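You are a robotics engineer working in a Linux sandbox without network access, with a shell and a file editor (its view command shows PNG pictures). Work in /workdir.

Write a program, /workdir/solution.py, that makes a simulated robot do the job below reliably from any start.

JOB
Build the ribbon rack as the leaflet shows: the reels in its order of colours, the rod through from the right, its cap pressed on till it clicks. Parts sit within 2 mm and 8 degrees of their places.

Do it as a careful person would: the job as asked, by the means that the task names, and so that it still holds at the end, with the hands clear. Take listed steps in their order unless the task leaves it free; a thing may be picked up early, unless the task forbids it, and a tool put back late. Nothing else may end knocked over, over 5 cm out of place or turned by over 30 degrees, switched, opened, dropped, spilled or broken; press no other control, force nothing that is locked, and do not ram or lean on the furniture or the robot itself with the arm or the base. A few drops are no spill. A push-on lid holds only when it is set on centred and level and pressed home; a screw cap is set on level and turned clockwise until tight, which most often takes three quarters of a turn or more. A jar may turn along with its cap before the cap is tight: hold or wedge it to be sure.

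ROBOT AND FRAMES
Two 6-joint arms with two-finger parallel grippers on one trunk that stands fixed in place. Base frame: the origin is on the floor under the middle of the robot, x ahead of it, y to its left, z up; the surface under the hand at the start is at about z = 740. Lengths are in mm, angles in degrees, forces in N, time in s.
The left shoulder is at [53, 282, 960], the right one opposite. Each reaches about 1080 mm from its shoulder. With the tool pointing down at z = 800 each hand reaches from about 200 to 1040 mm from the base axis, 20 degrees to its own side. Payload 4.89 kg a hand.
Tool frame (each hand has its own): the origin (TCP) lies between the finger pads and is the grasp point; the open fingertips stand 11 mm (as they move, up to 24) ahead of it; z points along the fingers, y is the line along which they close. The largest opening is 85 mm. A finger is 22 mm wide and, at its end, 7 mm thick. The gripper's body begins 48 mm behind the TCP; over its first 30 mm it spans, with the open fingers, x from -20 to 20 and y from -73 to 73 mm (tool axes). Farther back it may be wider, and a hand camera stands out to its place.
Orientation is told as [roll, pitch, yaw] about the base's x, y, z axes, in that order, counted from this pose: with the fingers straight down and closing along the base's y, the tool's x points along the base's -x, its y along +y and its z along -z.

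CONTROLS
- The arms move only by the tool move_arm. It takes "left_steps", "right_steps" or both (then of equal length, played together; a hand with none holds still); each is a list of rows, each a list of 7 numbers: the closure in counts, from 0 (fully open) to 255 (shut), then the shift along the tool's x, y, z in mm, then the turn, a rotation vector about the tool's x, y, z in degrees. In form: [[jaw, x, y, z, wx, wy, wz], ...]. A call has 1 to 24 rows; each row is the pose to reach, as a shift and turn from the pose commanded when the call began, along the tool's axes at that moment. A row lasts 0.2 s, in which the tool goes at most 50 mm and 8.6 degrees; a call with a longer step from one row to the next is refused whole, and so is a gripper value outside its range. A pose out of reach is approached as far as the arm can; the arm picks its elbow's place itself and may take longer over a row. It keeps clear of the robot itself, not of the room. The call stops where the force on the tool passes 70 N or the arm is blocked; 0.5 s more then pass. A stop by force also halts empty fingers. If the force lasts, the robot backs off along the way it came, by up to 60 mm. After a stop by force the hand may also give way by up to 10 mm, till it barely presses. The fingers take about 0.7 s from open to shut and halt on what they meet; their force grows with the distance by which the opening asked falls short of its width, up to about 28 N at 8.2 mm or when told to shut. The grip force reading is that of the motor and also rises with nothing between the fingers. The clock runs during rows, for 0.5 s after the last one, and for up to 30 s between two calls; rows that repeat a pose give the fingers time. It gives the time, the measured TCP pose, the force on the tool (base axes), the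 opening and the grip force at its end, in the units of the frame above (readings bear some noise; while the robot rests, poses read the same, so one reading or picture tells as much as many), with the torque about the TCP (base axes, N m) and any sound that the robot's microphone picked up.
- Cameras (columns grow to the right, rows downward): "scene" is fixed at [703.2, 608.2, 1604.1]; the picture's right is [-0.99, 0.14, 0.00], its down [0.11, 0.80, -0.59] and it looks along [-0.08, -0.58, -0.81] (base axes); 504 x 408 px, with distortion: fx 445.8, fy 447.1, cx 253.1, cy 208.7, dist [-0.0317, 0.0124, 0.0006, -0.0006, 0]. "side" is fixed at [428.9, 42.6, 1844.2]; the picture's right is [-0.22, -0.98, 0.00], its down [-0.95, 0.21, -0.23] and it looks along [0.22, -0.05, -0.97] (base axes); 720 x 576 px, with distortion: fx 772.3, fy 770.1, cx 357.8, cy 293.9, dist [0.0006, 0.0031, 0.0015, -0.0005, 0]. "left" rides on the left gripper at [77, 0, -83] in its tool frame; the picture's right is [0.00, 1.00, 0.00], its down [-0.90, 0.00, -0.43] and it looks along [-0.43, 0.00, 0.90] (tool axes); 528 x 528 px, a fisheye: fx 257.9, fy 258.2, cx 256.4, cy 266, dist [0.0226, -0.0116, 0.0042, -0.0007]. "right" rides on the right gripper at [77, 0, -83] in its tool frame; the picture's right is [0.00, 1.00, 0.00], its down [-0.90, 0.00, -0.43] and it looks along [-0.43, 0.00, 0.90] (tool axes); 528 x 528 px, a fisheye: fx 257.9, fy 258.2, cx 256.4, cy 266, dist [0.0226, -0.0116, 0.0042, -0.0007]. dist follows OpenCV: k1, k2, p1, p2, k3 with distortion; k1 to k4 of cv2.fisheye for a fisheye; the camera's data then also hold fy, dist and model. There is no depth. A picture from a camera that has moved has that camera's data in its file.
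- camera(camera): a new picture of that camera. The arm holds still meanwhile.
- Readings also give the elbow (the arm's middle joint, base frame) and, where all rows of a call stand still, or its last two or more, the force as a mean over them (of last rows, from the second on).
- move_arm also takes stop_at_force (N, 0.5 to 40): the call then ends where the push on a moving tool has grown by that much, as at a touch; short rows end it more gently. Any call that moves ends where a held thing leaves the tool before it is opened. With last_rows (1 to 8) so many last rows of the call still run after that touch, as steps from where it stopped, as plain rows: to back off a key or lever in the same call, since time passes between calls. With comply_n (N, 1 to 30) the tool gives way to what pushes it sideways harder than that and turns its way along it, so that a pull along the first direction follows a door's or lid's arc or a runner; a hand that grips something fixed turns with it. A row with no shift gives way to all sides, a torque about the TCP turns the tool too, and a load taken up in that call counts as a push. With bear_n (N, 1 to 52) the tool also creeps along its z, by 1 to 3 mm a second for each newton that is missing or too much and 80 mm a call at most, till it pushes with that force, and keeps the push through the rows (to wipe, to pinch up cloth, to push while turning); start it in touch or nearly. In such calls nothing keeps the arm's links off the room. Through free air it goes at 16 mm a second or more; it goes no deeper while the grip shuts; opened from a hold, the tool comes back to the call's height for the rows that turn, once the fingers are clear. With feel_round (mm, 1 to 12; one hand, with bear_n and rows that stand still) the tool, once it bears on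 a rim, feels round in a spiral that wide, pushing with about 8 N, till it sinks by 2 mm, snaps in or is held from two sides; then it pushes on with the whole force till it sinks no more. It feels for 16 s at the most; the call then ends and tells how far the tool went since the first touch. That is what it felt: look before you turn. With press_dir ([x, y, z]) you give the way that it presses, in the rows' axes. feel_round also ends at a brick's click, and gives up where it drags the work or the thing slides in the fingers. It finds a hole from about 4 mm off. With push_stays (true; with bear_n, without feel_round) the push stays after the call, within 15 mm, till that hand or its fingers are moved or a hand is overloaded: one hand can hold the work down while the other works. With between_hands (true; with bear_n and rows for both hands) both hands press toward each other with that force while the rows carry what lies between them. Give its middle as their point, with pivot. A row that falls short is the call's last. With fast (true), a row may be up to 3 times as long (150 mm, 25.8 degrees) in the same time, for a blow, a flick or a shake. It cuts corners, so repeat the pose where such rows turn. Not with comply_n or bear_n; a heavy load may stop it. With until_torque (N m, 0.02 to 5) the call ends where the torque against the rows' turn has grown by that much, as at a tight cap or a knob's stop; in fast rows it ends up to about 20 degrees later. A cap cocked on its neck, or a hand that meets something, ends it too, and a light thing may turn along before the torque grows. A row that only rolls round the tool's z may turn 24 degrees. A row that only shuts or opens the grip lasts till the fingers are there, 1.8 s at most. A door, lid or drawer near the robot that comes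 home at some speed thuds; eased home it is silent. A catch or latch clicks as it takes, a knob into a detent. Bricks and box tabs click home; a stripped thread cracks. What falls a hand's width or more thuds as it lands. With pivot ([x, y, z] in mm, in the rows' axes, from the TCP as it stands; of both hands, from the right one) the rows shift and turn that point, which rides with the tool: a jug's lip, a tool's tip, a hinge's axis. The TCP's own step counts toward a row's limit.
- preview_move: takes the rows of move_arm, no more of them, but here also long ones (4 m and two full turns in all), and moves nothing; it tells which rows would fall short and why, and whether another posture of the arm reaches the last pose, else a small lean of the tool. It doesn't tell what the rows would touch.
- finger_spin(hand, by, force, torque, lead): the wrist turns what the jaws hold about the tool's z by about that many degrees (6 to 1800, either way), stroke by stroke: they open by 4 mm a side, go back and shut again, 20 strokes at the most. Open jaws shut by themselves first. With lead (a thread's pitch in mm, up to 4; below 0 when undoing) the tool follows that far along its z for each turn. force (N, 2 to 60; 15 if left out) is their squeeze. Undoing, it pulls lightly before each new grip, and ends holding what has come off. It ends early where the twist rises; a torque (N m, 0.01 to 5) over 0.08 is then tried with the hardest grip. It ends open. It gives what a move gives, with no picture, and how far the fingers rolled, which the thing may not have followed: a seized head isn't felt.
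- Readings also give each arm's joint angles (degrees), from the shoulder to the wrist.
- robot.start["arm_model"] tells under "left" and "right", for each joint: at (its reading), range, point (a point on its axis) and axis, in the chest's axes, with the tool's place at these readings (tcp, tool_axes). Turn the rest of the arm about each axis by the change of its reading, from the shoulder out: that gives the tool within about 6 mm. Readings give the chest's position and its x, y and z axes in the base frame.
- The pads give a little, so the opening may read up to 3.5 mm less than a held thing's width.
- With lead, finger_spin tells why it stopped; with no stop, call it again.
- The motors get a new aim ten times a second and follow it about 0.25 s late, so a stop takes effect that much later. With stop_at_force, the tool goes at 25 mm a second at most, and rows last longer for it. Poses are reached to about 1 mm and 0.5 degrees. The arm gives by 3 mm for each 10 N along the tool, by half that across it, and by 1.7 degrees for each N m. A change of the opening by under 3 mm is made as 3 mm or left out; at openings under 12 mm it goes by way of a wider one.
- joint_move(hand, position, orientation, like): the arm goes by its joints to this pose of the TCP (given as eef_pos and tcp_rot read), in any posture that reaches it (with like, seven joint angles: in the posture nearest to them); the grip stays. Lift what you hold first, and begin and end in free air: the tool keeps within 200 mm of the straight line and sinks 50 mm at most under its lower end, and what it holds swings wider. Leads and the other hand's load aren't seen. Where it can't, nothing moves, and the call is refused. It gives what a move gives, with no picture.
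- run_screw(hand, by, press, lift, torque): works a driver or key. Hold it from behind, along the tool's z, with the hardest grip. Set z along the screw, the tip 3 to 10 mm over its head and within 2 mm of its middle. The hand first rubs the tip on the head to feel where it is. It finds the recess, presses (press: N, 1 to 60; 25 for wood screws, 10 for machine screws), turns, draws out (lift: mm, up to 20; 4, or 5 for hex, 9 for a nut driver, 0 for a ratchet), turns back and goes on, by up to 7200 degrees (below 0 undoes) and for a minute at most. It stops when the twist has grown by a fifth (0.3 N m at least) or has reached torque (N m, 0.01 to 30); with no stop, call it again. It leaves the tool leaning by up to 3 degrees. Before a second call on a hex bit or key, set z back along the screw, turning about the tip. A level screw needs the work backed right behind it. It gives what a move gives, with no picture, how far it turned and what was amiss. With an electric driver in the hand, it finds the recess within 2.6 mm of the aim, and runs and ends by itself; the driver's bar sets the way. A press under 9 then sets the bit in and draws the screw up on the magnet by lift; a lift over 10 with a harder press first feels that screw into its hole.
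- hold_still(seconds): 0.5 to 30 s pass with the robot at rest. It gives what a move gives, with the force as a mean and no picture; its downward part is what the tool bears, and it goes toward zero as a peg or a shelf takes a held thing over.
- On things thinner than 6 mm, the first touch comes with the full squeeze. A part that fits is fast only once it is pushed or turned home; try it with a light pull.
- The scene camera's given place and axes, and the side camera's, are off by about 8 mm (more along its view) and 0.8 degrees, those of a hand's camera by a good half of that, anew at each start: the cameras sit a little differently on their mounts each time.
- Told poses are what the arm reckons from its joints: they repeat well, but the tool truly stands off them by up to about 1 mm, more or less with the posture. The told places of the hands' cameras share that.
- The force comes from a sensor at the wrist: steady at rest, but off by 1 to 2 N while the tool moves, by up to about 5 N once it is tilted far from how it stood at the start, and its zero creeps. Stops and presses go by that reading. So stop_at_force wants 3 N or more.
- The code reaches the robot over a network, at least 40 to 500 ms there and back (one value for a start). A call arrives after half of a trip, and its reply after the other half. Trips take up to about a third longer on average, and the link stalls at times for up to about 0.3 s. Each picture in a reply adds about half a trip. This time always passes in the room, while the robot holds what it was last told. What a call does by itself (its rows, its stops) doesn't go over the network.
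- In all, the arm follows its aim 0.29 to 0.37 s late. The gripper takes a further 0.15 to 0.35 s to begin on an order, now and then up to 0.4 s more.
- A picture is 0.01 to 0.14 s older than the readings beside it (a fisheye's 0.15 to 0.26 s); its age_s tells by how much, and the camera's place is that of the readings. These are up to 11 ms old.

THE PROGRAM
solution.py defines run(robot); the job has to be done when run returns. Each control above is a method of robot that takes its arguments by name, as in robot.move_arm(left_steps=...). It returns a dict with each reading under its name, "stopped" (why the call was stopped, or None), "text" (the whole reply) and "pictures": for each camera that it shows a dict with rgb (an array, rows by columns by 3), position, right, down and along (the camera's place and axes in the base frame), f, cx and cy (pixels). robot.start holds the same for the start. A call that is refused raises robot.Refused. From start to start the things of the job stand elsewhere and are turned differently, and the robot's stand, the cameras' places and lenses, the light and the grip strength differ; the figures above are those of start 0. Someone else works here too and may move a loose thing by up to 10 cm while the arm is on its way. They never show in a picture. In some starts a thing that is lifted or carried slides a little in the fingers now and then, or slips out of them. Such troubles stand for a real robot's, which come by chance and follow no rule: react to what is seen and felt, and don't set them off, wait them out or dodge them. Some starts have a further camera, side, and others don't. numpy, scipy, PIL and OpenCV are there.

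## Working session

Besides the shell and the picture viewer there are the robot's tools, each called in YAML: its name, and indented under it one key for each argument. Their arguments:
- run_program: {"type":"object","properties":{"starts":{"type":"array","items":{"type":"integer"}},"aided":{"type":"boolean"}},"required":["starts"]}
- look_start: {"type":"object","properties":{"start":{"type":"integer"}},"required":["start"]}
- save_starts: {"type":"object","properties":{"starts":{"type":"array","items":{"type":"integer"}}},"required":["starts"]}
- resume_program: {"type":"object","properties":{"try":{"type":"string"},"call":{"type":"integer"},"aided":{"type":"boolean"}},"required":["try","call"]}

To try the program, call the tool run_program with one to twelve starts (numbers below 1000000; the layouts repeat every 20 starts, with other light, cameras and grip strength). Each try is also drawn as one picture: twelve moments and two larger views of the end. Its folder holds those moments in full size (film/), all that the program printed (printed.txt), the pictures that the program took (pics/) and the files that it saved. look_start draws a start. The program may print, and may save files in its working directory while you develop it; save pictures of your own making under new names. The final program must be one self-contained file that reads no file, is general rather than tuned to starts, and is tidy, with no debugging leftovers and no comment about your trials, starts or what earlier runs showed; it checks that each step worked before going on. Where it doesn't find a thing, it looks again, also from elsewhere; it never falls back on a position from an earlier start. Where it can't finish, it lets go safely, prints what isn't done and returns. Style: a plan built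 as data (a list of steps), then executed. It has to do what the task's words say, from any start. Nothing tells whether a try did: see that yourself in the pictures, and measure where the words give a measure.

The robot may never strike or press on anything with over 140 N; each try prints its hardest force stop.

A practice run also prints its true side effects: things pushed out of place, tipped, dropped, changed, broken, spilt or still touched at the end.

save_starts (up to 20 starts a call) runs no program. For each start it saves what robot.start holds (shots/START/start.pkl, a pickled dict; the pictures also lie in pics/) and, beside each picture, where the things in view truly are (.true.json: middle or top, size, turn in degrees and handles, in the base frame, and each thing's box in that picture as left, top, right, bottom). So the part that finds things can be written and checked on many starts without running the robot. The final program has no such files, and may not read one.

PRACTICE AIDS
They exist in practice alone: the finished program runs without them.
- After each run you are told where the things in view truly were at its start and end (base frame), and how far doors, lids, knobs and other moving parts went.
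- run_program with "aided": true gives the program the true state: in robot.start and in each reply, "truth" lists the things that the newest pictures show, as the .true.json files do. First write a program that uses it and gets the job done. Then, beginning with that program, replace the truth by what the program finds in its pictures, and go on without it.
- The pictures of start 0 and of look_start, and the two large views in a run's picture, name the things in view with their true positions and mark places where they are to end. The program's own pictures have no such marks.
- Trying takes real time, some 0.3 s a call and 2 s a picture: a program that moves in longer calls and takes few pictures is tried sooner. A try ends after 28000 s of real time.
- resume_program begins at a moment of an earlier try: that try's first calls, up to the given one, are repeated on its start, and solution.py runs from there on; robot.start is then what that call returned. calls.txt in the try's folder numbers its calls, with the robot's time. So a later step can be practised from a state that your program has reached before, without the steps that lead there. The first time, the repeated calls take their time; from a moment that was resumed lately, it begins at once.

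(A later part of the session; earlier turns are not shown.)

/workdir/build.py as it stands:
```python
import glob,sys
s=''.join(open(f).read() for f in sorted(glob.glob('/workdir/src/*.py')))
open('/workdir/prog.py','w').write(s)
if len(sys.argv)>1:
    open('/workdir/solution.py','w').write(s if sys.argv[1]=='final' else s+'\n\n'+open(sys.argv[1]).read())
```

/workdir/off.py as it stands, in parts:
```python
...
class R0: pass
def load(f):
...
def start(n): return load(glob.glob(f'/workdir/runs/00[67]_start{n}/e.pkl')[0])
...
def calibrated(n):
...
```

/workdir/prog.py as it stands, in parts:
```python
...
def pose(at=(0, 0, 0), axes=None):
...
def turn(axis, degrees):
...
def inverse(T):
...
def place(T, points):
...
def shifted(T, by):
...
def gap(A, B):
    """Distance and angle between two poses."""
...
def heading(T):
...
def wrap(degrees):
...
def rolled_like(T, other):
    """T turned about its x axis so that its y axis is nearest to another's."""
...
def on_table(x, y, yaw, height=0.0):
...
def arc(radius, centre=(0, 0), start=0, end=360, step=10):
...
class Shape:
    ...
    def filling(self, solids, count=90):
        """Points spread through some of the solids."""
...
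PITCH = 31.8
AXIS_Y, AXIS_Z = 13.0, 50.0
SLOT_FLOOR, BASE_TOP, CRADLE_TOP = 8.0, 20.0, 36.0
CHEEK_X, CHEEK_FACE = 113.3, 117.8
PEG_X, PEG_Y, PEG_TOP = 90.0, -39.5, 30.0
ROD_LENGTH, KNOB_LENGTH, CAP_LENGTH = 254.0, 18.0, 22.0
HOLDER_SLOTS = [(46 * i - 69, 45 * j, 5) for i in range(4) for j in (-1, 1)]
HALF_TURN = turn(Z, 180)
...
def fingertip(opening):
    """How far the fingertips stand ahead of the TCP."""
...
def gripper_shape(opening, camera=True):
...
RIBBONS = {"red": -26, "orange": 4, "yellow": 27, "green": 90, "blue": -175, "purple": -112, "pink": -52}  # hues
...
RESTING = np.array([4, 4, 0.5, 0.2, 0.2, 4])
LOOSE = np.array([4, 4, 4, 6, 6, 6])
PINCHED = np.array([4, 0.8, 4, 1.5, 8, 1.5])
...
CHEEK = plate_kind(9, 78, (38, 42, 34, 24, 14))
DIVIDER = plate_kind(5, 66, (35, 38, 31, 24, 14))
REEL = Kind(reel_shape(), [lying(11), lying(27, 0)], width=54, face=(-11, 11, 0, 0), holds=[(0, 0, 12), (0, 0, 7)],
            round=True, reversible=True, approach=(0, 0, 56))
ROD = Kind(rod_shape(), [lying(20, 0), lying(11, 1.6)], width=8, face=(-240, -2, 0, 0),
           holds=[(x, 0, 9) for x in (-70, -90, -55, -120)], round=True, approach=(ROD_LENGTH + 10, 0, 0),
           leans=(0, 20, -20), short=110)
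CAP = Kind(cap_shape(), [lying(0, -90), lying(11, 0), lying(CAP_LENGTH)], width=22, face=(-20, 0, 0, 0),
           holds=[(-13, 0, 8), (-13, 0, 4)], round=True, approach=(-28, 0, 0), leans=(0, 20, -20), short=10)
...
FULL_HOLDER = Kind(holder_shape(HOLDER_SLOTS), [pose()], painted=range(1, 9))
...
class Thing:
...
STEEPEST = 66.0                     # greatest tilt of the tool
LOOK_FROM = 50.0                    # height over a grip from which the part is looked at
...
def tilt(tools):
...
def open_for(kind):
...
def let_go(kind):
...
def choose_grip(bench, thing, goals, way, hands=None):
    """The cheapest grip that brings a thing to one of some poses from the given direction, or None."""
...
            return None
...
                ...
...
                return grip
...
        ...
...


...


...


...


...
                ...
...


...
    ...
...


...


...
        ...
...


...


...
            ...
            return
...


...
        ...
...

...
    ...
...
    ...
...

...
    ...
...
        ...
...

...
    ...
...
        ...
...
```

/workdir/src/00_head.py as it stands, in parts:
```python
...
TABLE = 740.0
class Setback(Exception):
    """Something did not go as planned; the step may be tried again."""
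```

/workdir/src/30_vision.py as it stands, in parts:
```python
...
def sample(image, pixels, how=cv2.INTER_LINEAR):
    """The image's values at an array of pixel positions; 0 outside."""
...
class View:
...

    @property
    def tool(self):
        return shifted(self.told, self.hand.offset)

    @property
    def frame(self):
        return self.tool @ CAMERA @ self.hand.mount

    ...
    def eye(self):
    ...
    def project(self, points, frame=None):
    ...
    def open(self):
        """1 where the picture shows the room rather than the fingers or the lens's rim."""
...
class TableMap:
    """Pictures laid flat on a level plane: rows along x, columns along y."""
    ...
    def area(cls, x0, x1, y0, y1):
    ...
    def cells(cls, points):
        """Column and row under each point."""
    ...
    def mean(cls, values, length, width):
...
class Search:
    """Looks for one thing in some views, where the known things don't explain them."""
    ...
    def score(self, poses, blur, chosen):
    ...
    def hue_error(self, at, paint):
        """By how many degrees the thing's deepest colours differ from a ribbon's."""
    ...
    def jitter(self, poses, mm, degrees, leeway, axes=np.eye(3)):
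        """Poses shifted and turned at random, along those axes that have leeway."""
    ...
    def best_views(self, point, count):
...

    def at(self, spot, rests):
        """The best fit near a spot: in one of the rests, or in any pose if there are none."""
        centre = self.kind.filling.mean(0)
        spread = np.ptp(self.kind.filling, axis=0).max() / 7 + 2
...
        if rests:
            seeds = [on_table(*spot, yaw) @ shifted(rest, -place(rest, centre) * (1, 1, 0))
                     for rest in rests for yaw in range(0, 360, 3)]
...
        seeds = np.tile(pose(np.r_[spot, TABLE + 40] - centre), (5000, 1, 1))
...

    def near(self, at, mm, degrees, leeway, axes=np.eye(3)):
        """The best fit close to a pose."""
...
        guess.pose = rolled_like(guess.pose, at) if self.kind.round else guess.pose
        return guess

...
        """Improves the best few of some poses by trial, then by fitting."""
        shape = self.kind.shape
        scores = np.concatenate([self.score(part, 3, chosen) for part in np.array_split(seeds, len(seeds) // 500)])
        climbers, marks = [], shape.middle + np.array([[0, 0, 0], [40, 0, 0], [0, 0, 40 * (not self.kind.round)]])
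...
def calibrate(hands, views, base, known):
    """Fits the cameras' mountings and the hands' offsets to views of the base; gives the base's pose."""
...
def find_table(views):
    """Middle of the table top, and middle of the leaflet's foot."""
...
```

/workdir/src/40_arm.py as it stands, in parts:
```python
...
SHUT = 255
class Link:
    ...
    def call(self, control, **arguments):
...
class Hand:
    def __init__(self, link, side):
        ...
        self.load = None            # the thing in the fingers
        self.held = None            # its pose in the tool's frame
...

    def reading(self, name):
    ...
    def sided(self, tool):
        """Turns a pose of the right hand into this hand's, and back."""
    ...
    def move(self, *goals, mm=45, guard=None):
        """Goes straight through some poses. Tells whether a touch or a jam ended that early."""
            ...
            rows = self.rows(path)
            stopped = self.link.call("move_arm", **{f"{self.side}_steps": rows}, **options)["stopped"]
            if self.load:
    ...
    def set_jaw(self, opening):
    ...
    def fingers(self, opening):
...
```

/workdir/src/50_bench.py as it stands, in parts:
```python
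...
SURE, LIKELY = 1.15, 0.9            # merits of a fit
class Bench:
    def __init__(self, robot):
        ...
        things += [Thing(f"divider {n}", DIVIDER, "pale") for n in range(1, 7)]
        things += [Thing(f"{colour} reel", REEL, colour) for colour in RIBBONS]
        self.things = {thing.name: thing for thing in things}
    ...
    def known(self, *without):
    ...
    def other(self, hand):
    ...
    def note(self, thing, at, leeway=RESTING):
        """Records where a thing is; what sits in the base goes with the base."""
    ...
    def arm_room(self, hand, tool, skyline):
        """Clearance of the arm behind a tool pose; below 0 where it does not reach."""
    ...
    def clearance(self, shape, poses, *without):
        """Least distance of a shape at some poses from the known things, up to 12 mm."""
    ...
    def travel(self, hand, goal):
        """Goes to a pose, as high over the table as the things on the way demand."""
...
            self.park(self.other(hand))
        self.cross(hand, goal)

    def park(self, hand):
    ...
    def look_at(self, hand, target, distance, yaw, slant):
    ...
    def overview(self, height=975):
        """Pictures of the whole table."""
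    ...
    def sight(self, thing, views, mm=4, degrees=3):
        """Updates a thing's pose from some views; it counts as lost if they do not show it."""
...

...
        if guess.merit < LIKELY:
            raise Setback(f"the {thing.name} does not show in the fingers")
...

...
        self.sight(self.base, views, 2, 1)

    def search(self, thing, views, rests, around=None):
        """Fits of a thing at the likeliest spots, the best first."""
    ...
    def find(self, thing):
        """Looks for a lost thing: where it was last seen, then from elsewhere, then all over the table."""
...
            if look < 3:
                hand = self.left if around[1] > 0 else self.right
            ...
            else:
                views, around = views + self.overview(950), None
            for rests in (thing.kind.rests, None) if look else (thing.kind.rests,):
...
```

```bash
cd /workdir; ls src; python3 - <<'E'
s=open('src/30_vision.py').read()
a=s.index("    def at(self, spot"); b=s.index("        scores = np.concatenate([self.score(part")
s=s[:a]+'''    def at(self, spot, rests):
        """The best fit near a spot: in one of the rests, or in any pose if there are none."""
        centre = self.kind.filling.mean(0)
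        spread = np.ptp(self.kind.filling, axis=0).max() / 7 + 2
        chosen = self.best_views(np.r_[spot, TABLE + 20], 3)
        if rests:
            seeds = [on_table(*spot, yaw) @ shifted(rest, -place(rest, centre) * (1, 1, 0))
                     for rest in rests for yaw in range(0, 360, 3)]
            return self.climb(self.jitter(np.array(seeds * 6), spread, 2, RESTING), chosen, spread, 8, 20, RESTING)
        seeds = np.tile(pose(np.r_[spot, TABLE + 40] - centre), (5000, 1, 1))
        return self.climb(self.jitter(seeds, np.array([spread, spread, 22]), 300, LOOSE), chosen, spread, 20, 20, LOOSE)

    def near(self, at, mm, degrees, leeway, axes=np.eye(3)):
        """The best fit close to a pose."""
        seeds = self.jitter(np.tile(at, (500, 1, 1)), mm, min(degrees, 200 / self.kind.shape.radius), leeway, axes)
        guess = self.climb(seeds, range(len(self.views)), mm / 2, 4, 4, leeway, axes, at)
        guess.pose = rolled_like(guess.pose, at) if self.kind.round else guess.pose
        return guess

    def climb(self, seeds, chosen, spread, count, apart, leeway, axes=np.eye(3), expected=None):
        """Improves the best few of some poses by trial, then by fitting."""
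        shape = self.kind.shape
'''+s[b:]
open('src/30_vision.py','w').write(s)
s=open('src/50_bench.py').read()
s=s.replace('''        if self.other(hand).load is None and hand.sided(goal)[1, 3] > -480:
            self.park(self.other(hand))
''','''        if not self.other(hand).busy:
            self.park(self.other(hand))
''')
s=s.replace('''        views, around = [], thing.middle
        for look in range(4):
''','''        views, around = [], None if thing.pose is None else thing.middle
        for look in range(3 if around is None else 0, 4):
''').replace("views + self.overview(), None","views + self.overview(950), None")
open('src/50_bench.py','w').write(s)
s=open('src/40_arm.py').read()
s=s.replace('''        self.held = None            # its pose in the tool's frame
''','''        self.held = None            # its pose in the tool's frame
        self.backing = False        # it stands behind the rod's knob
''').replace('''    @property
    def shape(self):
        return gripper_shape(round''','''    @property
    def busy(self):
        return self.backing or self.load is not None

    @property
    def shape(self):
        return gripper_shape(round''')
open('src/40_arm.py','w').write(s)
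E
cat > src/70_handling.py <<'E'
# --------------------------------------------------------------------------
# Taking parts up, setting them down and letting them into their seats
# --------------------------------------------------------------------------
GUARD = 6.0                         # N at which a careful move stops
NUDGES = [(0, 0), (0, 0), (0.6, 0), (-0.6, 0), (0, 0.6), (0, -0.6)]


def close_by(A, B, mm, degrees):
    distance, angle = gap(A, B)
    return distance < mm and angle < degrees


def off_the_table(tool, kind):
    lowest = place(tool, gripper_shape(int(kind.width)).corners)[:, 2].min()
    return shifted(tool, max(0, TABLE + 1.2 - lowest) * Z)


def take(bench, thing, goals, way, hands=None):
    """Picks a thing up with a grip that suits one of the goals. Gives the grip, or None if there is none."""
    kind = thing.kind
    for _ in range(4):
        grip = choose_grip(bench, thing, goals, way, hands)
        if grip is None:
            return None
        hand, thing.pose = grip.hand, grip.start
        hand.set_jaw(open_for(kind))
        thing.spurned.append(grip.start @ grip.tool)
        bench.travel(hand, shifted(grip.start @ grip.tool, LOOK_FROM * Z))
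        thing.spurned.pop()
        bench.sight(thing, [hand.look()])
        if not close_by(thing.pose, grip.start, 4, 5):
            continue
        tool = off_the_table(thing.pose @ grip.tool, kind)
        touched = hand.move(shifted(tool, 0.8 * LOOK_FROM * Z), tool, mm=5, guard=GUARD)
        bench.sight(thing, [hand.look()])
        tool = off_the_table(thing.pose @ grip.tool, kind)
        if not close_by(hand.tool, tool, 1.5, 3) and close_by(hand.tool, tool, 5, 6):
            touched = hand.move(tool, mm=2.5, guard=GUARD)
        if close_by(hand.tool, tool, 2.5, 4):
            hand.fingers(0)
            if -4 < hand.width - kind.width < 2.5:
                hand.load, hand.held = thing, inverse(hand.tool) @ thing.pose
                hand.held[1, 3] = inverse(grip.tool)[1, 3]
                thing.seat, thing.spurned = None, []
                return grip
            hand.fingers(open_for(kind))
            touched = True
        if touched:
            thing.spurned.append(tool)
        hand.move(shifted(hand.tool, LOOK_FROM * Z))
    raise Setback(f"the {thing.name} could not be gripped")


def release(bench, hand, leeway):
    """Lets go, lifts the hand clear and looks where the part has stayed."""
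    thing, hand.load = hand.load, None
    thing.leeway = leeway
    hand.fingers(let_go(thing.kind))
    hand.move(shifted(hand.tool, 12 * Z), shifted(hand.tool, 60 * Z), mm=20)
    return hand.look()


def free_spots(bench, thing, wish, margin=45):
    """Places within both hands' reach with room for a thing and a hand round it, the nearest first."""
    free = np.uint8((bench.skyline(thing) == 0) & TableMap.area(*bench.table))
    room = cv2.distanceTransform(free, cv2.DIST_L2, 5) * TableMap.CELL
    spots = np.array(list(itertools.product(range(420, 760, 20), range(-260, 261, 20))), float)
    lack = np.maximum(0, thing.shape.radius + margin - sample(room, TableMap.cells(spots)))
    return spots[np.argsort(norm(spots - wish[:2], axis=1) + 12 * lack)]


def resting_poses(kind, spot, rests):
    yaws = range(0, 360, 30) if kind.shape.radius < 60 else (90, -90)
    return [on_table(*spot, yaw) @ shifted(rest, -place(rest, kind.shape.middle) * (1, 1, 0))
            for rest in rests for yaw in yaws]


def set_down(bench, hand, goal):
    """Puts what the hand holds on the table."""
    thing = hand.load
    bench.travel(hand, shifted(goal @ inverse(hand.held), 18 * Z))
    if thing is not bench.base:
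        bench.measure_held(hand, [hand.look()])
    tool = off_the_table(goal @ inverse(hand.held), thing.kind)
    hand.move(shifted(tool, 8 * Z), tool, mm=3, guard=GUARD)
    thing.pose = goal
    bench.sight(thing, [release(bench, hand, RESTING)])


def table_rests(kind):
    return kind.rests[1:] if kind is ROD else kind.rests


def put_away(bench, hand):
    """Puts what the hand holds on a free place, in a way that its grip allows."""
    thing, skyline = hand.load, bench.skyline(hand.load)
    for spot in free_spots(bench, thing, thing.middle)[:40:4]:
        goals = resting_poses(thing.kind, spot, table_rests(thing.kind))
        if thing.kind.round:
            goals = [goal @ turn(X, roll) for goal in goals for roll in range(0, 360, 30)]
        for goal in sorted(goals, key=lambda goal: gap(goal, thing.pose)[1] + 3 * tilt(goal @ inverse(hand.held))):
            tool = goal @ inverse(hand.held)
            if (tilt(tool) < STEEPEST and off_the_table(tool, thing.kind)[2, 3] - tool[2, 3] < 12
                    and bench.arm_room(hand, tool, skyline) > 0 and bench.clearance(hand.shape, [tool], thing) > 5):
                return set_down(bench, hand, goal)
    raise Setback(f"there is no place to put the {thing.name} down")


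def move_aside(bench, thing):
    """Lays a thing where it is easier to get at."""
    for spot in free_spots(bench, thing, np.array([540, 40]))[:12:4]:
        grip = take(bench, thing, resting_poses(thing.kind, spot, table_rests(thing.kind)), 18 * Z)
        if grip:
            return set_down(bench, grip.hand, grip.goal)
    thing.leeway, thing.spurned = None, []
    raise Setback(f"no hand can get at the {thing.name}")


def seat_error(bench, thing, seat):
    """Shift along the rack's axes, and angle, by which a thing is off its seat."""
    now, kind = inverse(bench.base.pose) @ thing.pose, thing.kind
    ways = [now, now @ HALF_TURN] if kind.reversible else [now]
    angle = min(gap(rolled_like(way, seat) if kind.round else way, seat)[1] for way in ways)
    return place(now, kind.shape.middle) - place(seat, kind.shape.middle), angle


def sits(bench, thing, seat, play=(0, 0, 0)):
    shift, angle = seat_error(bench, thing, seat)
    return norm(np.maximum(np.abs(shift) - play, 0)) < 2.0 and angle < 7


def fetch(bench, thing, seat, hands=None):
    """Takes a thing so that it can go to its seat; the grip's goal is given in the rack's frame."""
    kind = thing.kind
    for _ in range(3):
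        rack = bench.base.pose
        goals = [rack @ seat @ turn(X, lean) @ way for lean in kind.leans
                 for way in ([pose(), HALF_TURN] if kind.reversible else [pose()])]
        grip = take(bench, thing, goals, rack[:3, :3] @ kind.approach, hands)
        if grip:
            grip.goal = inverse(rack) @ grip.goal
            return grip
        move_aside(bench, thing)
    raise Setback(f"no grip brings the {thing.name} to its seat")


def tool_at(bench, grip, shift):
    """The tool's pose with the held part shifted off its seat along the rack's axes."""
    return bench.base.pose @ shifted(grip.goal, shift) @ inverse(grip.hand.held)


def line_up(bench, grip, shift, pictures=None):
    """Measures part and base and corrects the hand, till the part stands at a shift from its seat."""
    for _ in range(4):
        bench.measure(grip.hand, pictures() if pictures else [grip.hand.look()])
        tool = tool_at(bench, grip, shift)
        settled = close_by(grip.hand.tool, tool, 2, 1.2)
        if close_by(grip.hand.tool, tool, 12, 15):
            grip.hand.move(tool, mm=20)
        else:
            bench.travel(grip.hand, tool)
        if settled:
            return
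    raise Setback(f"the {grip.hand.load.name} does not keep still in the fingers")


def let_in(bench, grip):
    """Lowers the held part into its seat; after a touch on the way it lifts and lines up anew."""
    hand, thing = grip.hand, grip.hand.load
    above = np.array(thing.kind.approach, float)
    bench.travel(hand, tool_at(bench, grip, above))
    for nudge in NUDGES:
        line_up(bench, grip, above + (*nudge, 0))
        depths = np.r_[above[2]:14:-5, 14:grip.short:-2.5, grip.short]
        hand.move(*(tool_at(bench, grip, (*nudge, depth)) for depth in depths[1:]), mm=5.1, guard=GUARD)
        bench.measure(hand, [hand.look()])
        shift, angle = seat_error(bench, thing, grip.goal)
        if norm(shift[:2]) < 2 and shift[2] < thing.kind.short + 0.8 and angle < 6:
            return
        hand.move(shifted(hand.tool, (above[2] - shift[2]) * Z), mm=15)
    raise Setback(f"the {thing.name} does not go into its seat")


E
cat > src/80_steps.py <<'E'
# --------------------------------------------------------------------------
# The steps. Each one checks its own result and raises Setback if it is wrong.
# --------------------------------------------------------------------------
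def spot(bench, thing, views):
    """Finds a thing that lies in its usual way."""
    guesses = bench.search(thing, views, thing.kind.rests[:1])
    if guesses and guesses[0].merit > SURE:
        bench.note(thing, guesses[0].pose)
    else:
        bench.find(thing)


def survey(bench):
    """Finds the table and the kit, and calibrates the hands' cameras on the base."""
    things = bench.things
    for thing in things.values():
        thing.pose, thing.leeway = thing.pose if thing is bench.room else None, None
    views = bench.overview()
    middle, foot = find_table(views)
    bench.table = middle[0] - 390, foot[0] + 170, middle[1] - 585, middle[1] + 585
    bench.note(bench.room, on_table(*foot, 0))
    spot(bench, bench.base, views)
    close = [bench.look_at(hand, bench.base.middle, 230, yaw if hand is bench.right else -yaw, slant)
             for hand in (bench.right, bench.left) for yaw, slant in ((-80, 25), (-35, 50), (0, 5), (45, 35), (90, 15))]
    bench.note(bench.base, calibrate(bench.hands, close, bench.base, [bench.room]))

    full = Thing("holder", FULL_HOLDER, "wood")
    spot(bench, full, views)
    bench.note(things["holder"], full.pose)
    sort_plates(bench, [full.pose @ pose(slot) for slot in HOLDER_SLOTS], views)
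    sort_reels(bench, views)
    spot(bench, things["ruler"], views)
    spot(bench, things["rod"], views)
    rod = things["rod"].pose
    bench.note(things["stand"], on_table(*place(rod, (-116, 0, 0))[:2], heading(rod)))
    spot(bench, things["cap"], views)


def sort_plates(bench, slots, views):
    """The two darkest plates in the holder are the cheeks."""
    search = Search(Thing("plate", DIVIDER), views, [])

    def lightness(slot):
        top = place(slot, np.c_[np.zeros(12), arc(14, (0, 48), step=30)])
        return np.median([sample(views[v].tones, views[v].project(top))[:, 2] for v in search.best_views(top[0], 3)])

    slots = sorted(slots, key=lightness)
    for kind, own in ((CHEEK, slots[:2]), (DIVIDER, slots[2:])):
        plates = [thing for thing in bench.things.values() if thing.kind is kind]
        for plate, slot in zip(plates, sorted(own, key=lambda slot: slot[1, 3])):
            bench.note(plate, slot, LOOSE)


def sort_reels(bench, views):
    """Finds the reels by their shape, then tells them apart by hue."""
    any_reel, found = Thing("reel", REEL), []
    for guess in bench.search(any_reel, views, REEL.rests[:1]):
        if guess.merit > SURE and all(gap(guess.pose, other)[0] > 40 for other in found):
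            found.append(guess.pose)
    search, colours = Search(any_reel, views, []), list(RIBBONS)
    errors = np.array([[search.hue_error(at, colour) for at in found] for colour in colours])
    for c, f in zip(*linear_sum_assignment(errors ** 2)):
        bench.note(bench.things[f"{colours[c]} reel"], found[f])
    for colour in colours:
        if bench.things[f"{colour} reel"].leeway is None:
            bench.find(bench.things[f"{colour} reel"])


def well_placed(at):
    return abs(wrap(heading(at) + 90)) < 20 and 500 < at[0, 3] < 790 and abs(at[1, 3]) < 160 and at[2, 2] > 0.999


def face_base(bench):
    """Stands the base with its pegs toward the robot, where both hands reach both of its ends."""
    base = bench.base
    if well_placed(base.pose):
        return
    skyline = bench.skyline(base)
    footprint = np.array(list(itertools.product(np.linspace(-1, 1, 27), np.linspace(-1, 1, 11), [0])))

    def crowding(at):
        return sum(weight * sample(skyline, TableMap.cells(place(at, footprint * (127 + margin, 53 + margin, 0)))).any()
                   for margin, weight in ((0, 1e4), (15, 150), (35, 80)))

    places = [on_table(x, y, yaw) for x in range(520, 760, 15) for y in range(-135, 136, 15) for yaw in (-102, -90, -78)]
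    goal = min(places, key=lambda at: crowding(at) + gap(at, on_table(640, 0, -90))[0] + 5 * abs(heading(at) + 90))
    grip = take(bench, base, [goal], 18 * Z)
    if grip is None:
        return move_aside(bench, base) or face_base(bench)
    set_down(bench, grip.hand, goal)
    if not well_placed(base.pose):
        raise Setback("the base does not face the robot")


def seat_part(bench, name, seat):
    """Sets a cheek, a divider, a reel or the ruler into the base."""
    thing = bench.things[name]
    if not sits(bench, thing, seat):
        grip = fetch(bench, thing, seat)
        let_in(bench, grip)
        thing.pose = shifted(thing.pose, -seat_error(bench, thing, seat)[0][2] * Z)
        view = release(bench, grip.hand, LOOSE)
        bench.sight(bench.base, [view], 2, 1)
        bench.sight(thing, [view], 2, 3)
    if not sits(bench, thing, seat):
        raise Setback(f"the {name} does not sit right")
    thing.seat = inverse(bench.base.pose) @ thing.pose


def pusher(bench, hand, x):
    """The shut fingers, pointing down, with their side at x on the rod's axis and the camera outside."""
    outward = 1 if hand is bench.right else -1
    axes = np.diag([outward, -outward, -1.0])
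    return bench.base.pose @ pose((x + 11 * outward, AXIS_Y, AXIS_Z + fingertip(0) - 12), axes)


def rack_x(bench, thing):
    return (inverse(bench.base.pose) @ thing.pose)[0, 3]


def watch_rod(bench, hand):
    """Pictures of the rod's way in, taken by the hand that does not hold it."""
    mouth = place(bench.base.pose, (CHEEK_FACE + 30, AXIS_Y, AXIS_Z))
    ahead = heading(bench.base.pose) + 90
    return [bench.look_at(bench.other(hand), mouth, 190, ahead + yaw, slant) for yaw, slant in ((-40, 20), (-15, 60))]


def feed_rod(bench, rod, seat):
    """Takes the rod and leads it through the holes as far as the fingers can go."""
    grip = fetch(bench, rod, seat, [bench.right])
    hand, outside = grip.hand, np.array(ROD.approach, float)
    bench.travel(hand, tool_at(bench, grip, outside))
    line_up(bench, grip, outside, lambda: watch_rod(bench, hand))
    for nudge in NUDGES * 2:
        for stage in (ROD_LENGTH - 25, 150, grip.short):
            if rack_x(bench, rod) - seat[0, 3] > stage + 2:
                before = bench.base.pose
                stopped = hand.move(tool_at(bench, grip, (stage, *nudge)), mm=5, guard=4)
                bench.measure(hand, [bench.other(hand).look()])
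                if stopped or not close_by(before, bench.base.pose, 2.5, 1):
                    break
        else:
            return release(bench, hand, LOOSE)
        hand.move(tool_at(bench, grip, (min(outside[0], rack_x(bench, rod) - seat[0, 3] + 8), 0, 0)), mm=5)
    raise Setback("the rod does not pass the holes")


def back_knob(bench, rod, gap_left):
    """Brings the right hand's shut fingers behind the knob and pushes till a gap is left to the cheek."""
    hand = bench.right
    hand.set_jaw(0)
    bench.travel(hand, pusher(bench, hand, rack_x(bench, rod) + KNOB_LENGTH + 12))
    view = hand.look()
    bench.sight(bench.base, [view], 2, 1)
    bench.sight(rod, [view], 3, 0.5)
    hand.move(pusher(bench, hand, CHEEK_FACE + KNOB_LENGTH + gap_left), mm=4, guard=GUARD)
    view = hand.look()
    rod.pose = shifted(rod.pose, bench.base.pose[:3, 0] * min(0, place(inverse(bench.base.pose), hand.tool[:3, 3])[0]
                                                              - 11 - KNOB_LENGTH - rack_x(bench, rod)))
    bench.sight(bench.base, [view], 2, 1)
    bench.sight(rod, [view], 3, 0.5)


def thread_rod(bench, name, seat):
    rod = bench.things[name]
    if not sits(bench, rod, seat, (ROD.short + 10, 0, 0)):
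        feed_rod(bench, rod, seat)
    back_knob(bench, rod, 0.3)
    if not sits(bench, rod, seat):
        raise Setback("the rod is not all the way in")
    rod.seat = inverse(bench.base.pose) @ rod.pose


def press_cap(bench, name, seat):
    cap, rod = bench.things[name], bench.things["rod"]
    grip = fetch(bench, cap, seat, [bench.left])
    hand, outside = grip.hand, np.array(CAP.approach, float)
    bench.travel(hand, tool_at(bench, grip, outside))
    back_knob(bench, rod, 0.3)
    bench.right.backing = True
    line_up(bench, grip, outside)
    hand.move(tool_at(bench, grip, (-grip.short, 0, 0)), mm=2.5, guard=12)
    bench.measure(hand, [hand.look()])
    bench.sight(cap, [release(bench, hand, LOOSE)])
    hand.set_jaw(0)
    bench.travel(hand, pusher(bench, hand, rack_x(bench, cap) - CAP_LENGTH - 8))
    squeeze(bench)


def squeeze(bench):
    """Both hands' shut fingers close in on cap and knob till the cap clicks."""
    axis = bench.base.pose[:3, 0]
    zero = [np.array(hand.reading("force")) for hand in bench.hands]
    for _ in range(25):
        force = abs((bench.left.reading("force") - zero[0]) @ axis)
        steps = {"left_steps": [[SHUT, -1.5, 0, 0, 0, 0, 0]], "right_steps": [[SHUT, -1.0 * (force > 4), 0, 0, 0, 0, 0]]}
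        reply = bench.left.link.call("move_arm", **steps)
        if "click" in reply["text"] or force > 50:
            break


E
cat > src/90_plan.py <<'E'
# --------------------------------------------------------------------------
# The plan, in the leaflet's order
# --------------------------------------------------------------------------
PLAN = [
    ("find the kit", survey),
    ("stand the base", face_base),
    ("left cheek", seat_part, "left cheek", pose((-CHEEK_X, AXIS_Y, SLOT_FLOOR))),
    ("right cheek", seat_part, "right cheek", pose((CHEEK_X, AXIS_Y, SLOT_FLOOR))),
    *((f"divider {n}", seat_part, f"divider {n}", pose(((n - 3.5) * PITCH, AXIS_Y, SLOT_FLOOR))) for n in range(1, 7)),
    *((f"{colour} reel", seat_part, f"{colour} reel", pose(((n - 3) * PITCH, AXIS_Y, AXIS_Z)))
      for n, colour in enumerate(RIBBONS)),
    ("rod", thread_rod, "rod", pose((CHEEK_FACE, AXIS_Y, AXIS_Z - 0.4))),
    ("cap", press_cap, "cap", pose((-CHEEK_FACE - 0.5, AXIS_Y, AXIS_Z - 0.6))),
    ("ruler", seat_part, "ruler", pose((0, PEG_Y, BASE_TOP))),
]
ATTEMPTS = 6


def recover(bench):
    """After a setback: lifts the hands, empties them and finds what is lost."""
    for hand in bench.hands:
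        hand.backing = False
        hand.move(shifted(hand.tool, max(0, TABLE + 140 - hand.tool[2, 3]) * Z), mm=25)
    for thing in bench.things.values():
        if thing.leeway is None and bench.room.leeway is not None:
            bench.find(thing)
    for hand in bench.hands:
        if hand.load:
            put_away(bench, hand)


def carry_out(bench, title, action, *arguments):
    for attempt in range(ATTEMPTS):
        try:
            if attempt:
                recover(bench)
            action(bench, *arguments)
            return True
        except Setback as setback:
            print(f"{title}: {setback}")
    return False


def run(robot):
    bench = Bench(robot)
    for step in PLAN:
        if not carry_out(bench, *step):
            print("not done:", step[0])
            break
    for hand in bench.hands:
        hand.backing = False
        bench.park(hand)
E
python3 - <<'E'
s=open('/workdir/src/50_bench.py').read()
a=s.index("    def measure(self"); b=s.index("    def search(self")
s=s[:a]+'''    def measure_held(self, hand, views):
        thing = hand.load
        guess = Search(thing, views, self.known(thing)).near(thing.pose, 4, 6, PINCHED, hand.tool[:3, :3])
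        if guess.merit < LIKELY:
            raise Setback(f"the {thing.name} does not show in the fingers")
        thing.pose, hand.held = guess.pose, inverse(hand.tool) @ guess.pose

    def measure(self, hand, views):
        """Finds the held part and the base in the same pictures."""
        self.measure_held(hand, views)
        self.sight(self.base, views, 2, 1)

'''+s[b:]
open('/workdir/src/50_bench.py','w').write(s)
E
python3 build.py; python3 -c "import prog"
```

```text
00_head.py
10_geometry.py
20_parts.py
30_vision.py
40_arm.py
50_bench.py
60_grips.py
```

```bash
cd /workdir; cat > t_plan.py <<'E'
from off import *
import prog
def bench_for(n):
    V,H,T,known,area=calibrated(n); S=[v for v in V if v.tag=='survey']
    r=R0(); r.start=V[-1].shot; b=Bench(r)
    b.overview=lambda *a: S
    C=iter([v for v in V if v.tag=='calib']+[None]*9)
    b.look_at=lambda *a: None
    c=pickle.load(open(f'/workdir/v/cal{n}.pkl','rb'))
    prog.calibrate=lambda *a: c['base']
    prog.survey(b)
    pickle.dump((b.table,{k:(t.pose,t.leeway) for k,t in b.things.items()}),open(f'v/world{n}.pkl','wb'))
    err=[norm(b.things[c+' reel'].pose[:3,3]-t['centre']) for c,t in zip(RIBBONS,T[9:])]
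    for k,t in b.things.items():
        if t.kind in(CHEEK,DIVIDER): err.append(min(norm(t.pose[:2,3]-q['centre'][:2]) for q in T[1:9] if q['name'][-3:]==('eek' if t.kind is CHEEK else 'der')))
    return b,max(err)
for n in map(int,sys.argv[1:]):
    t=time.time(); b,e=bench_for(n); print(n,'err',round(e,1),'t',round(time.time()-t),'ruler',b.things['ruler'].pose[:2,3].round(),'rod',b.things['rod'].pose[:2,3].round(),'cap',b.things['cap'].pose[:2,3].round(),flush=True)
E
export OMP_NUM_THREADS=1 OPENBLAS_NUM_THREADS=1; python3 t_plan.py $(seq 40 49) > o1 2>&1 & python3 t_plan.py $(seq 50 59) > o2 2>&1; wait; cat o1 o2
```

```text
40 err 1.3 t 30 ruler [516. -40.] rod [ 836. -102.] cap [ 615. -179.]
41 err 0.8 t 29 ruler [414.  59.] rod [800. -70.] cap [489. -72.]
42 err 0.9 t 29 ruler [483.  95.] rod [ 767. -108.] cap [427. -92.]
43 err 1.0 t 29 ruler [539. 289.] rod [ 794. -152.] cap [ 398. -219.]
44 err 1.6 t 29 ruler [501.  51.] rod [ 819. -210.] cap [ 503. -104.]
45 err 0.8 t 29 ruler [561.  -6.] rod [862. -42.] cap [ 584. -188.]
46 err 1.9 t 29 ruler [583.  71.] rod [ 844. -143.] cap [ 697. -182.]
47 err 1.6 t 30 ruler [503.  -3.] rod [ 848. -107.] cap [ 618. -131.]
48 err 1.2 t 31 ruler [ 455. -148.] rod [837.  -9.] cap [633.  29.]
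49 err 2.7 t 27 ruler [ 631. -130.] rod [ 865. -106.] cap [ 763. -253.]
50 err 1.2 t 31 ruler [521.  57.] rod [ 819. -157.] cap [ 582. -176.]
51 err 0.9 t 29 ruler [522.  89.] rod [ 795. -167.] cap [ 409. -290.]
52 err 1.1 t 29 ruler [583.  99.] rod [ 879. -105.] cap [ 625. -222.]
53 err 1.8 t 28 ruler [ 454. -256.] rod [802. -55.] cap [ 536. -218.]
54 err 1.3 t 30 ruler [ 558. -260.] rod [ 850. -190.] cap [ 753. -343.]
55 err 1.0 t 29 ruler [552.  95.] rod [ 769. -198.] cap [ 497. -261.]
56 err 1.2 t 28 ruler [511.  -8.] rod [ 809. -128.] cap [ 699. -142.]
57 err 1.2 t 29 ruler [508. -16.] rod [ 836. -253.] cap [ 600. -220.]
58 err 1.0 t 29 ruler [466.  53.] rod [ 792. -147.] cap [ 458. -213.]
59 err 1.5 t 28 ruler [578.  -8.] rod [ 784. -148.] cap [ 492. -242.]
```

```bash
cd /workdir
cat > t_grip.py <<'E'
from off import *
import prog
def world(n):
    r=R0(); r.start=pickle.load(open(f'shots/{n%20}/start.pkl','rb')); b=Bench(r)
    b.table,W=pickle.load(open(f'v/world{n}.pkl','rb'))
    for k,(p,l) in W.items(): b.things[k].pose,b.things[k].leeway=p,l
    return b
def desc(g): return f"{g.hand.side[0]} c{g.cost:.1f} t{tilt(g.start@g.tool):.0f}/{tilt(g.goal@g.tool):.0f} s{g.short:.0f}"
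if __name__=='__main__':
  for n in map(int,sys.argv[1:]):
    b=world(n); out=[f'{n}']; t0=time.time()
    last={}
    def take(bench,thing,goals,way,hands=None):
        t=time.time(); g=choose_grip(bench,thing,goals,way,hands); out.append(f"{thing.name[:3]}:{desc(g) if g else None}"+(f"({time.time()-t:.0f}s)" if time.time()-t>2 else '')); last['t']=thing; return g
    def set_down(bench,hand,goal): bench.note(last['t'],goal); out.append(f'-> {goal[:2,3].round()} {heading(goal):.0f}')
    prog.take=take; prog.set_down=set_down
    try:
        face_base(b)
        for st in PLAN[2:]:
            th=b.things[st[2]]; g=fetch(b,th,st[3],{'rod':[b.right],'cap':[b.left]}.get(th.name)); th.seat=st[3]; b.note(b.base,b.base.pose)
    except Setback as e: out.append(str(e))
    print(' | '.join(out),round(time.time()-t0),flush=True)
E
export OMP_NUM_THREADS=1 OPENBLAS_NUM_THREADS=1; timeout 500 python3 t_grip.py 40 43 > o1 2>&1 & timeout 500 python3 t_grip.py 49 52 > o2 2>&1; wait; cat o1 o2
```

```text
40 | lef:l c1.2 t0/0 s0 | rig:l c2.4 t4/4 s0(2s) | div:l c1.5 t4/4 s0 | div:l c1.6 t4/4 s0 | div:l c1.6 t4/4 s0 | div:l c1.9 t4/4 s0(2s) | div:l c2.1 t4/4 s0(3s) | div:l c2.4 t4/4 s0(4s) | red:r c6.3 t49/41 s0 | ora:r c6.6 t49/41 s0 | yel:r c5.9 t49/41 s0 | gre:r c6.1 t45/45 s0 | blu:r c5.9 t45/45 s0 | pur:r c6.2 t49/41 s0 | pin:r c6.0 t45/45 s0 | rod:None(50s) | rod:None(25s) | rod:None(25s) | rod:None(24s) | no hand can get at the rod 149
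43 | bas:r c1.2 t0/0 s0 | -> [565.  15.] -90 | lef:l c1.2 t0/0 s0 | rig:l c1.7 t0/0 s0 | div:l c1.5 t0/0 s0 | div:l c1.5 t4/4 s0 | div:l c1.5 t0/0 s0 | div:l c1.5 t0/0 s0 | div:l c1.7 t4/4 s0 | div:l c1.8 t4/4 s0(2s) | red:r c6.5 t49/41 s0 | ora:r c6.2 t49/41 s0 | yel:r c6.0 t49/41 s0 | gre:r c5.9 t45/45 s0 | blu:r c5.8 t45/45 s0 | pur:r c5.9 t49/41 s0 | pin:r c6.0 t49/41 s0 | rod:None(54s) | rod:None(25s) | rod:None(25s) | rod:None(26s) | no hand can get at the rod 148
49 | lef:l c1.5 t4/4 s0 | rig:l c3.9 t19/19 s0(3s) | div:l c1.8 t4/4 s0 | div:l c2.1 t4/4 s0(2s) | div:l c2.4 t7/8 s0(3s) | div:l c2.7 t7/8 s0(4s) | div:l c3.1 t7/8 s0(5s) | div:l c3.5 t11/11 s0(7s) | red:r c6.1 t49/41 s0 | ora:r c6.5 t49/41 s0 | yel:r c5.8 t49/41 s0 | gre:r c5.9 t45/45 s0 | blu:r c5.9 t45/45 s0 | pur:r c6.5 t49/41 s0 | pin:r c6.0 t45/45 s0 | rod:None(44s) | rod:None(23s) | rod:None(23s) | rod:None(22s) | no hand can get at the rod 146
52 | bas:r c1.8 t0/0 s0 | -> [745.   0.] -102 | lef:l c1.3 t0/0 s0 | rig:l c2.3 t4/4 s0 | div:l c1.7 t4/4 s0 | div:l c1.8 t4/4 s0 | div:l c1.8 t4/4 s0 | div:l c1.8 t4/4 s0 | div:l c2.0 t4/4 s0(2s) | div:l c2.2 t4/4 s0(3s) | red:r c6.4 t49/41 s0 | ora:r c6.4 t49/41 s0 | yel:r c6.0 t49/41 s0 | gre:r c6.2 t45/45 s0 | blu:r c5.7 t45/45 s0 | pur:r c6.8 t52/38 s0 | pin:r c5.9 t45/45 s0 | rod:None(40s) | rod:None(22s) | rod:None(23s) | rod:None(23s) | no hand can get at the rod 130
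```

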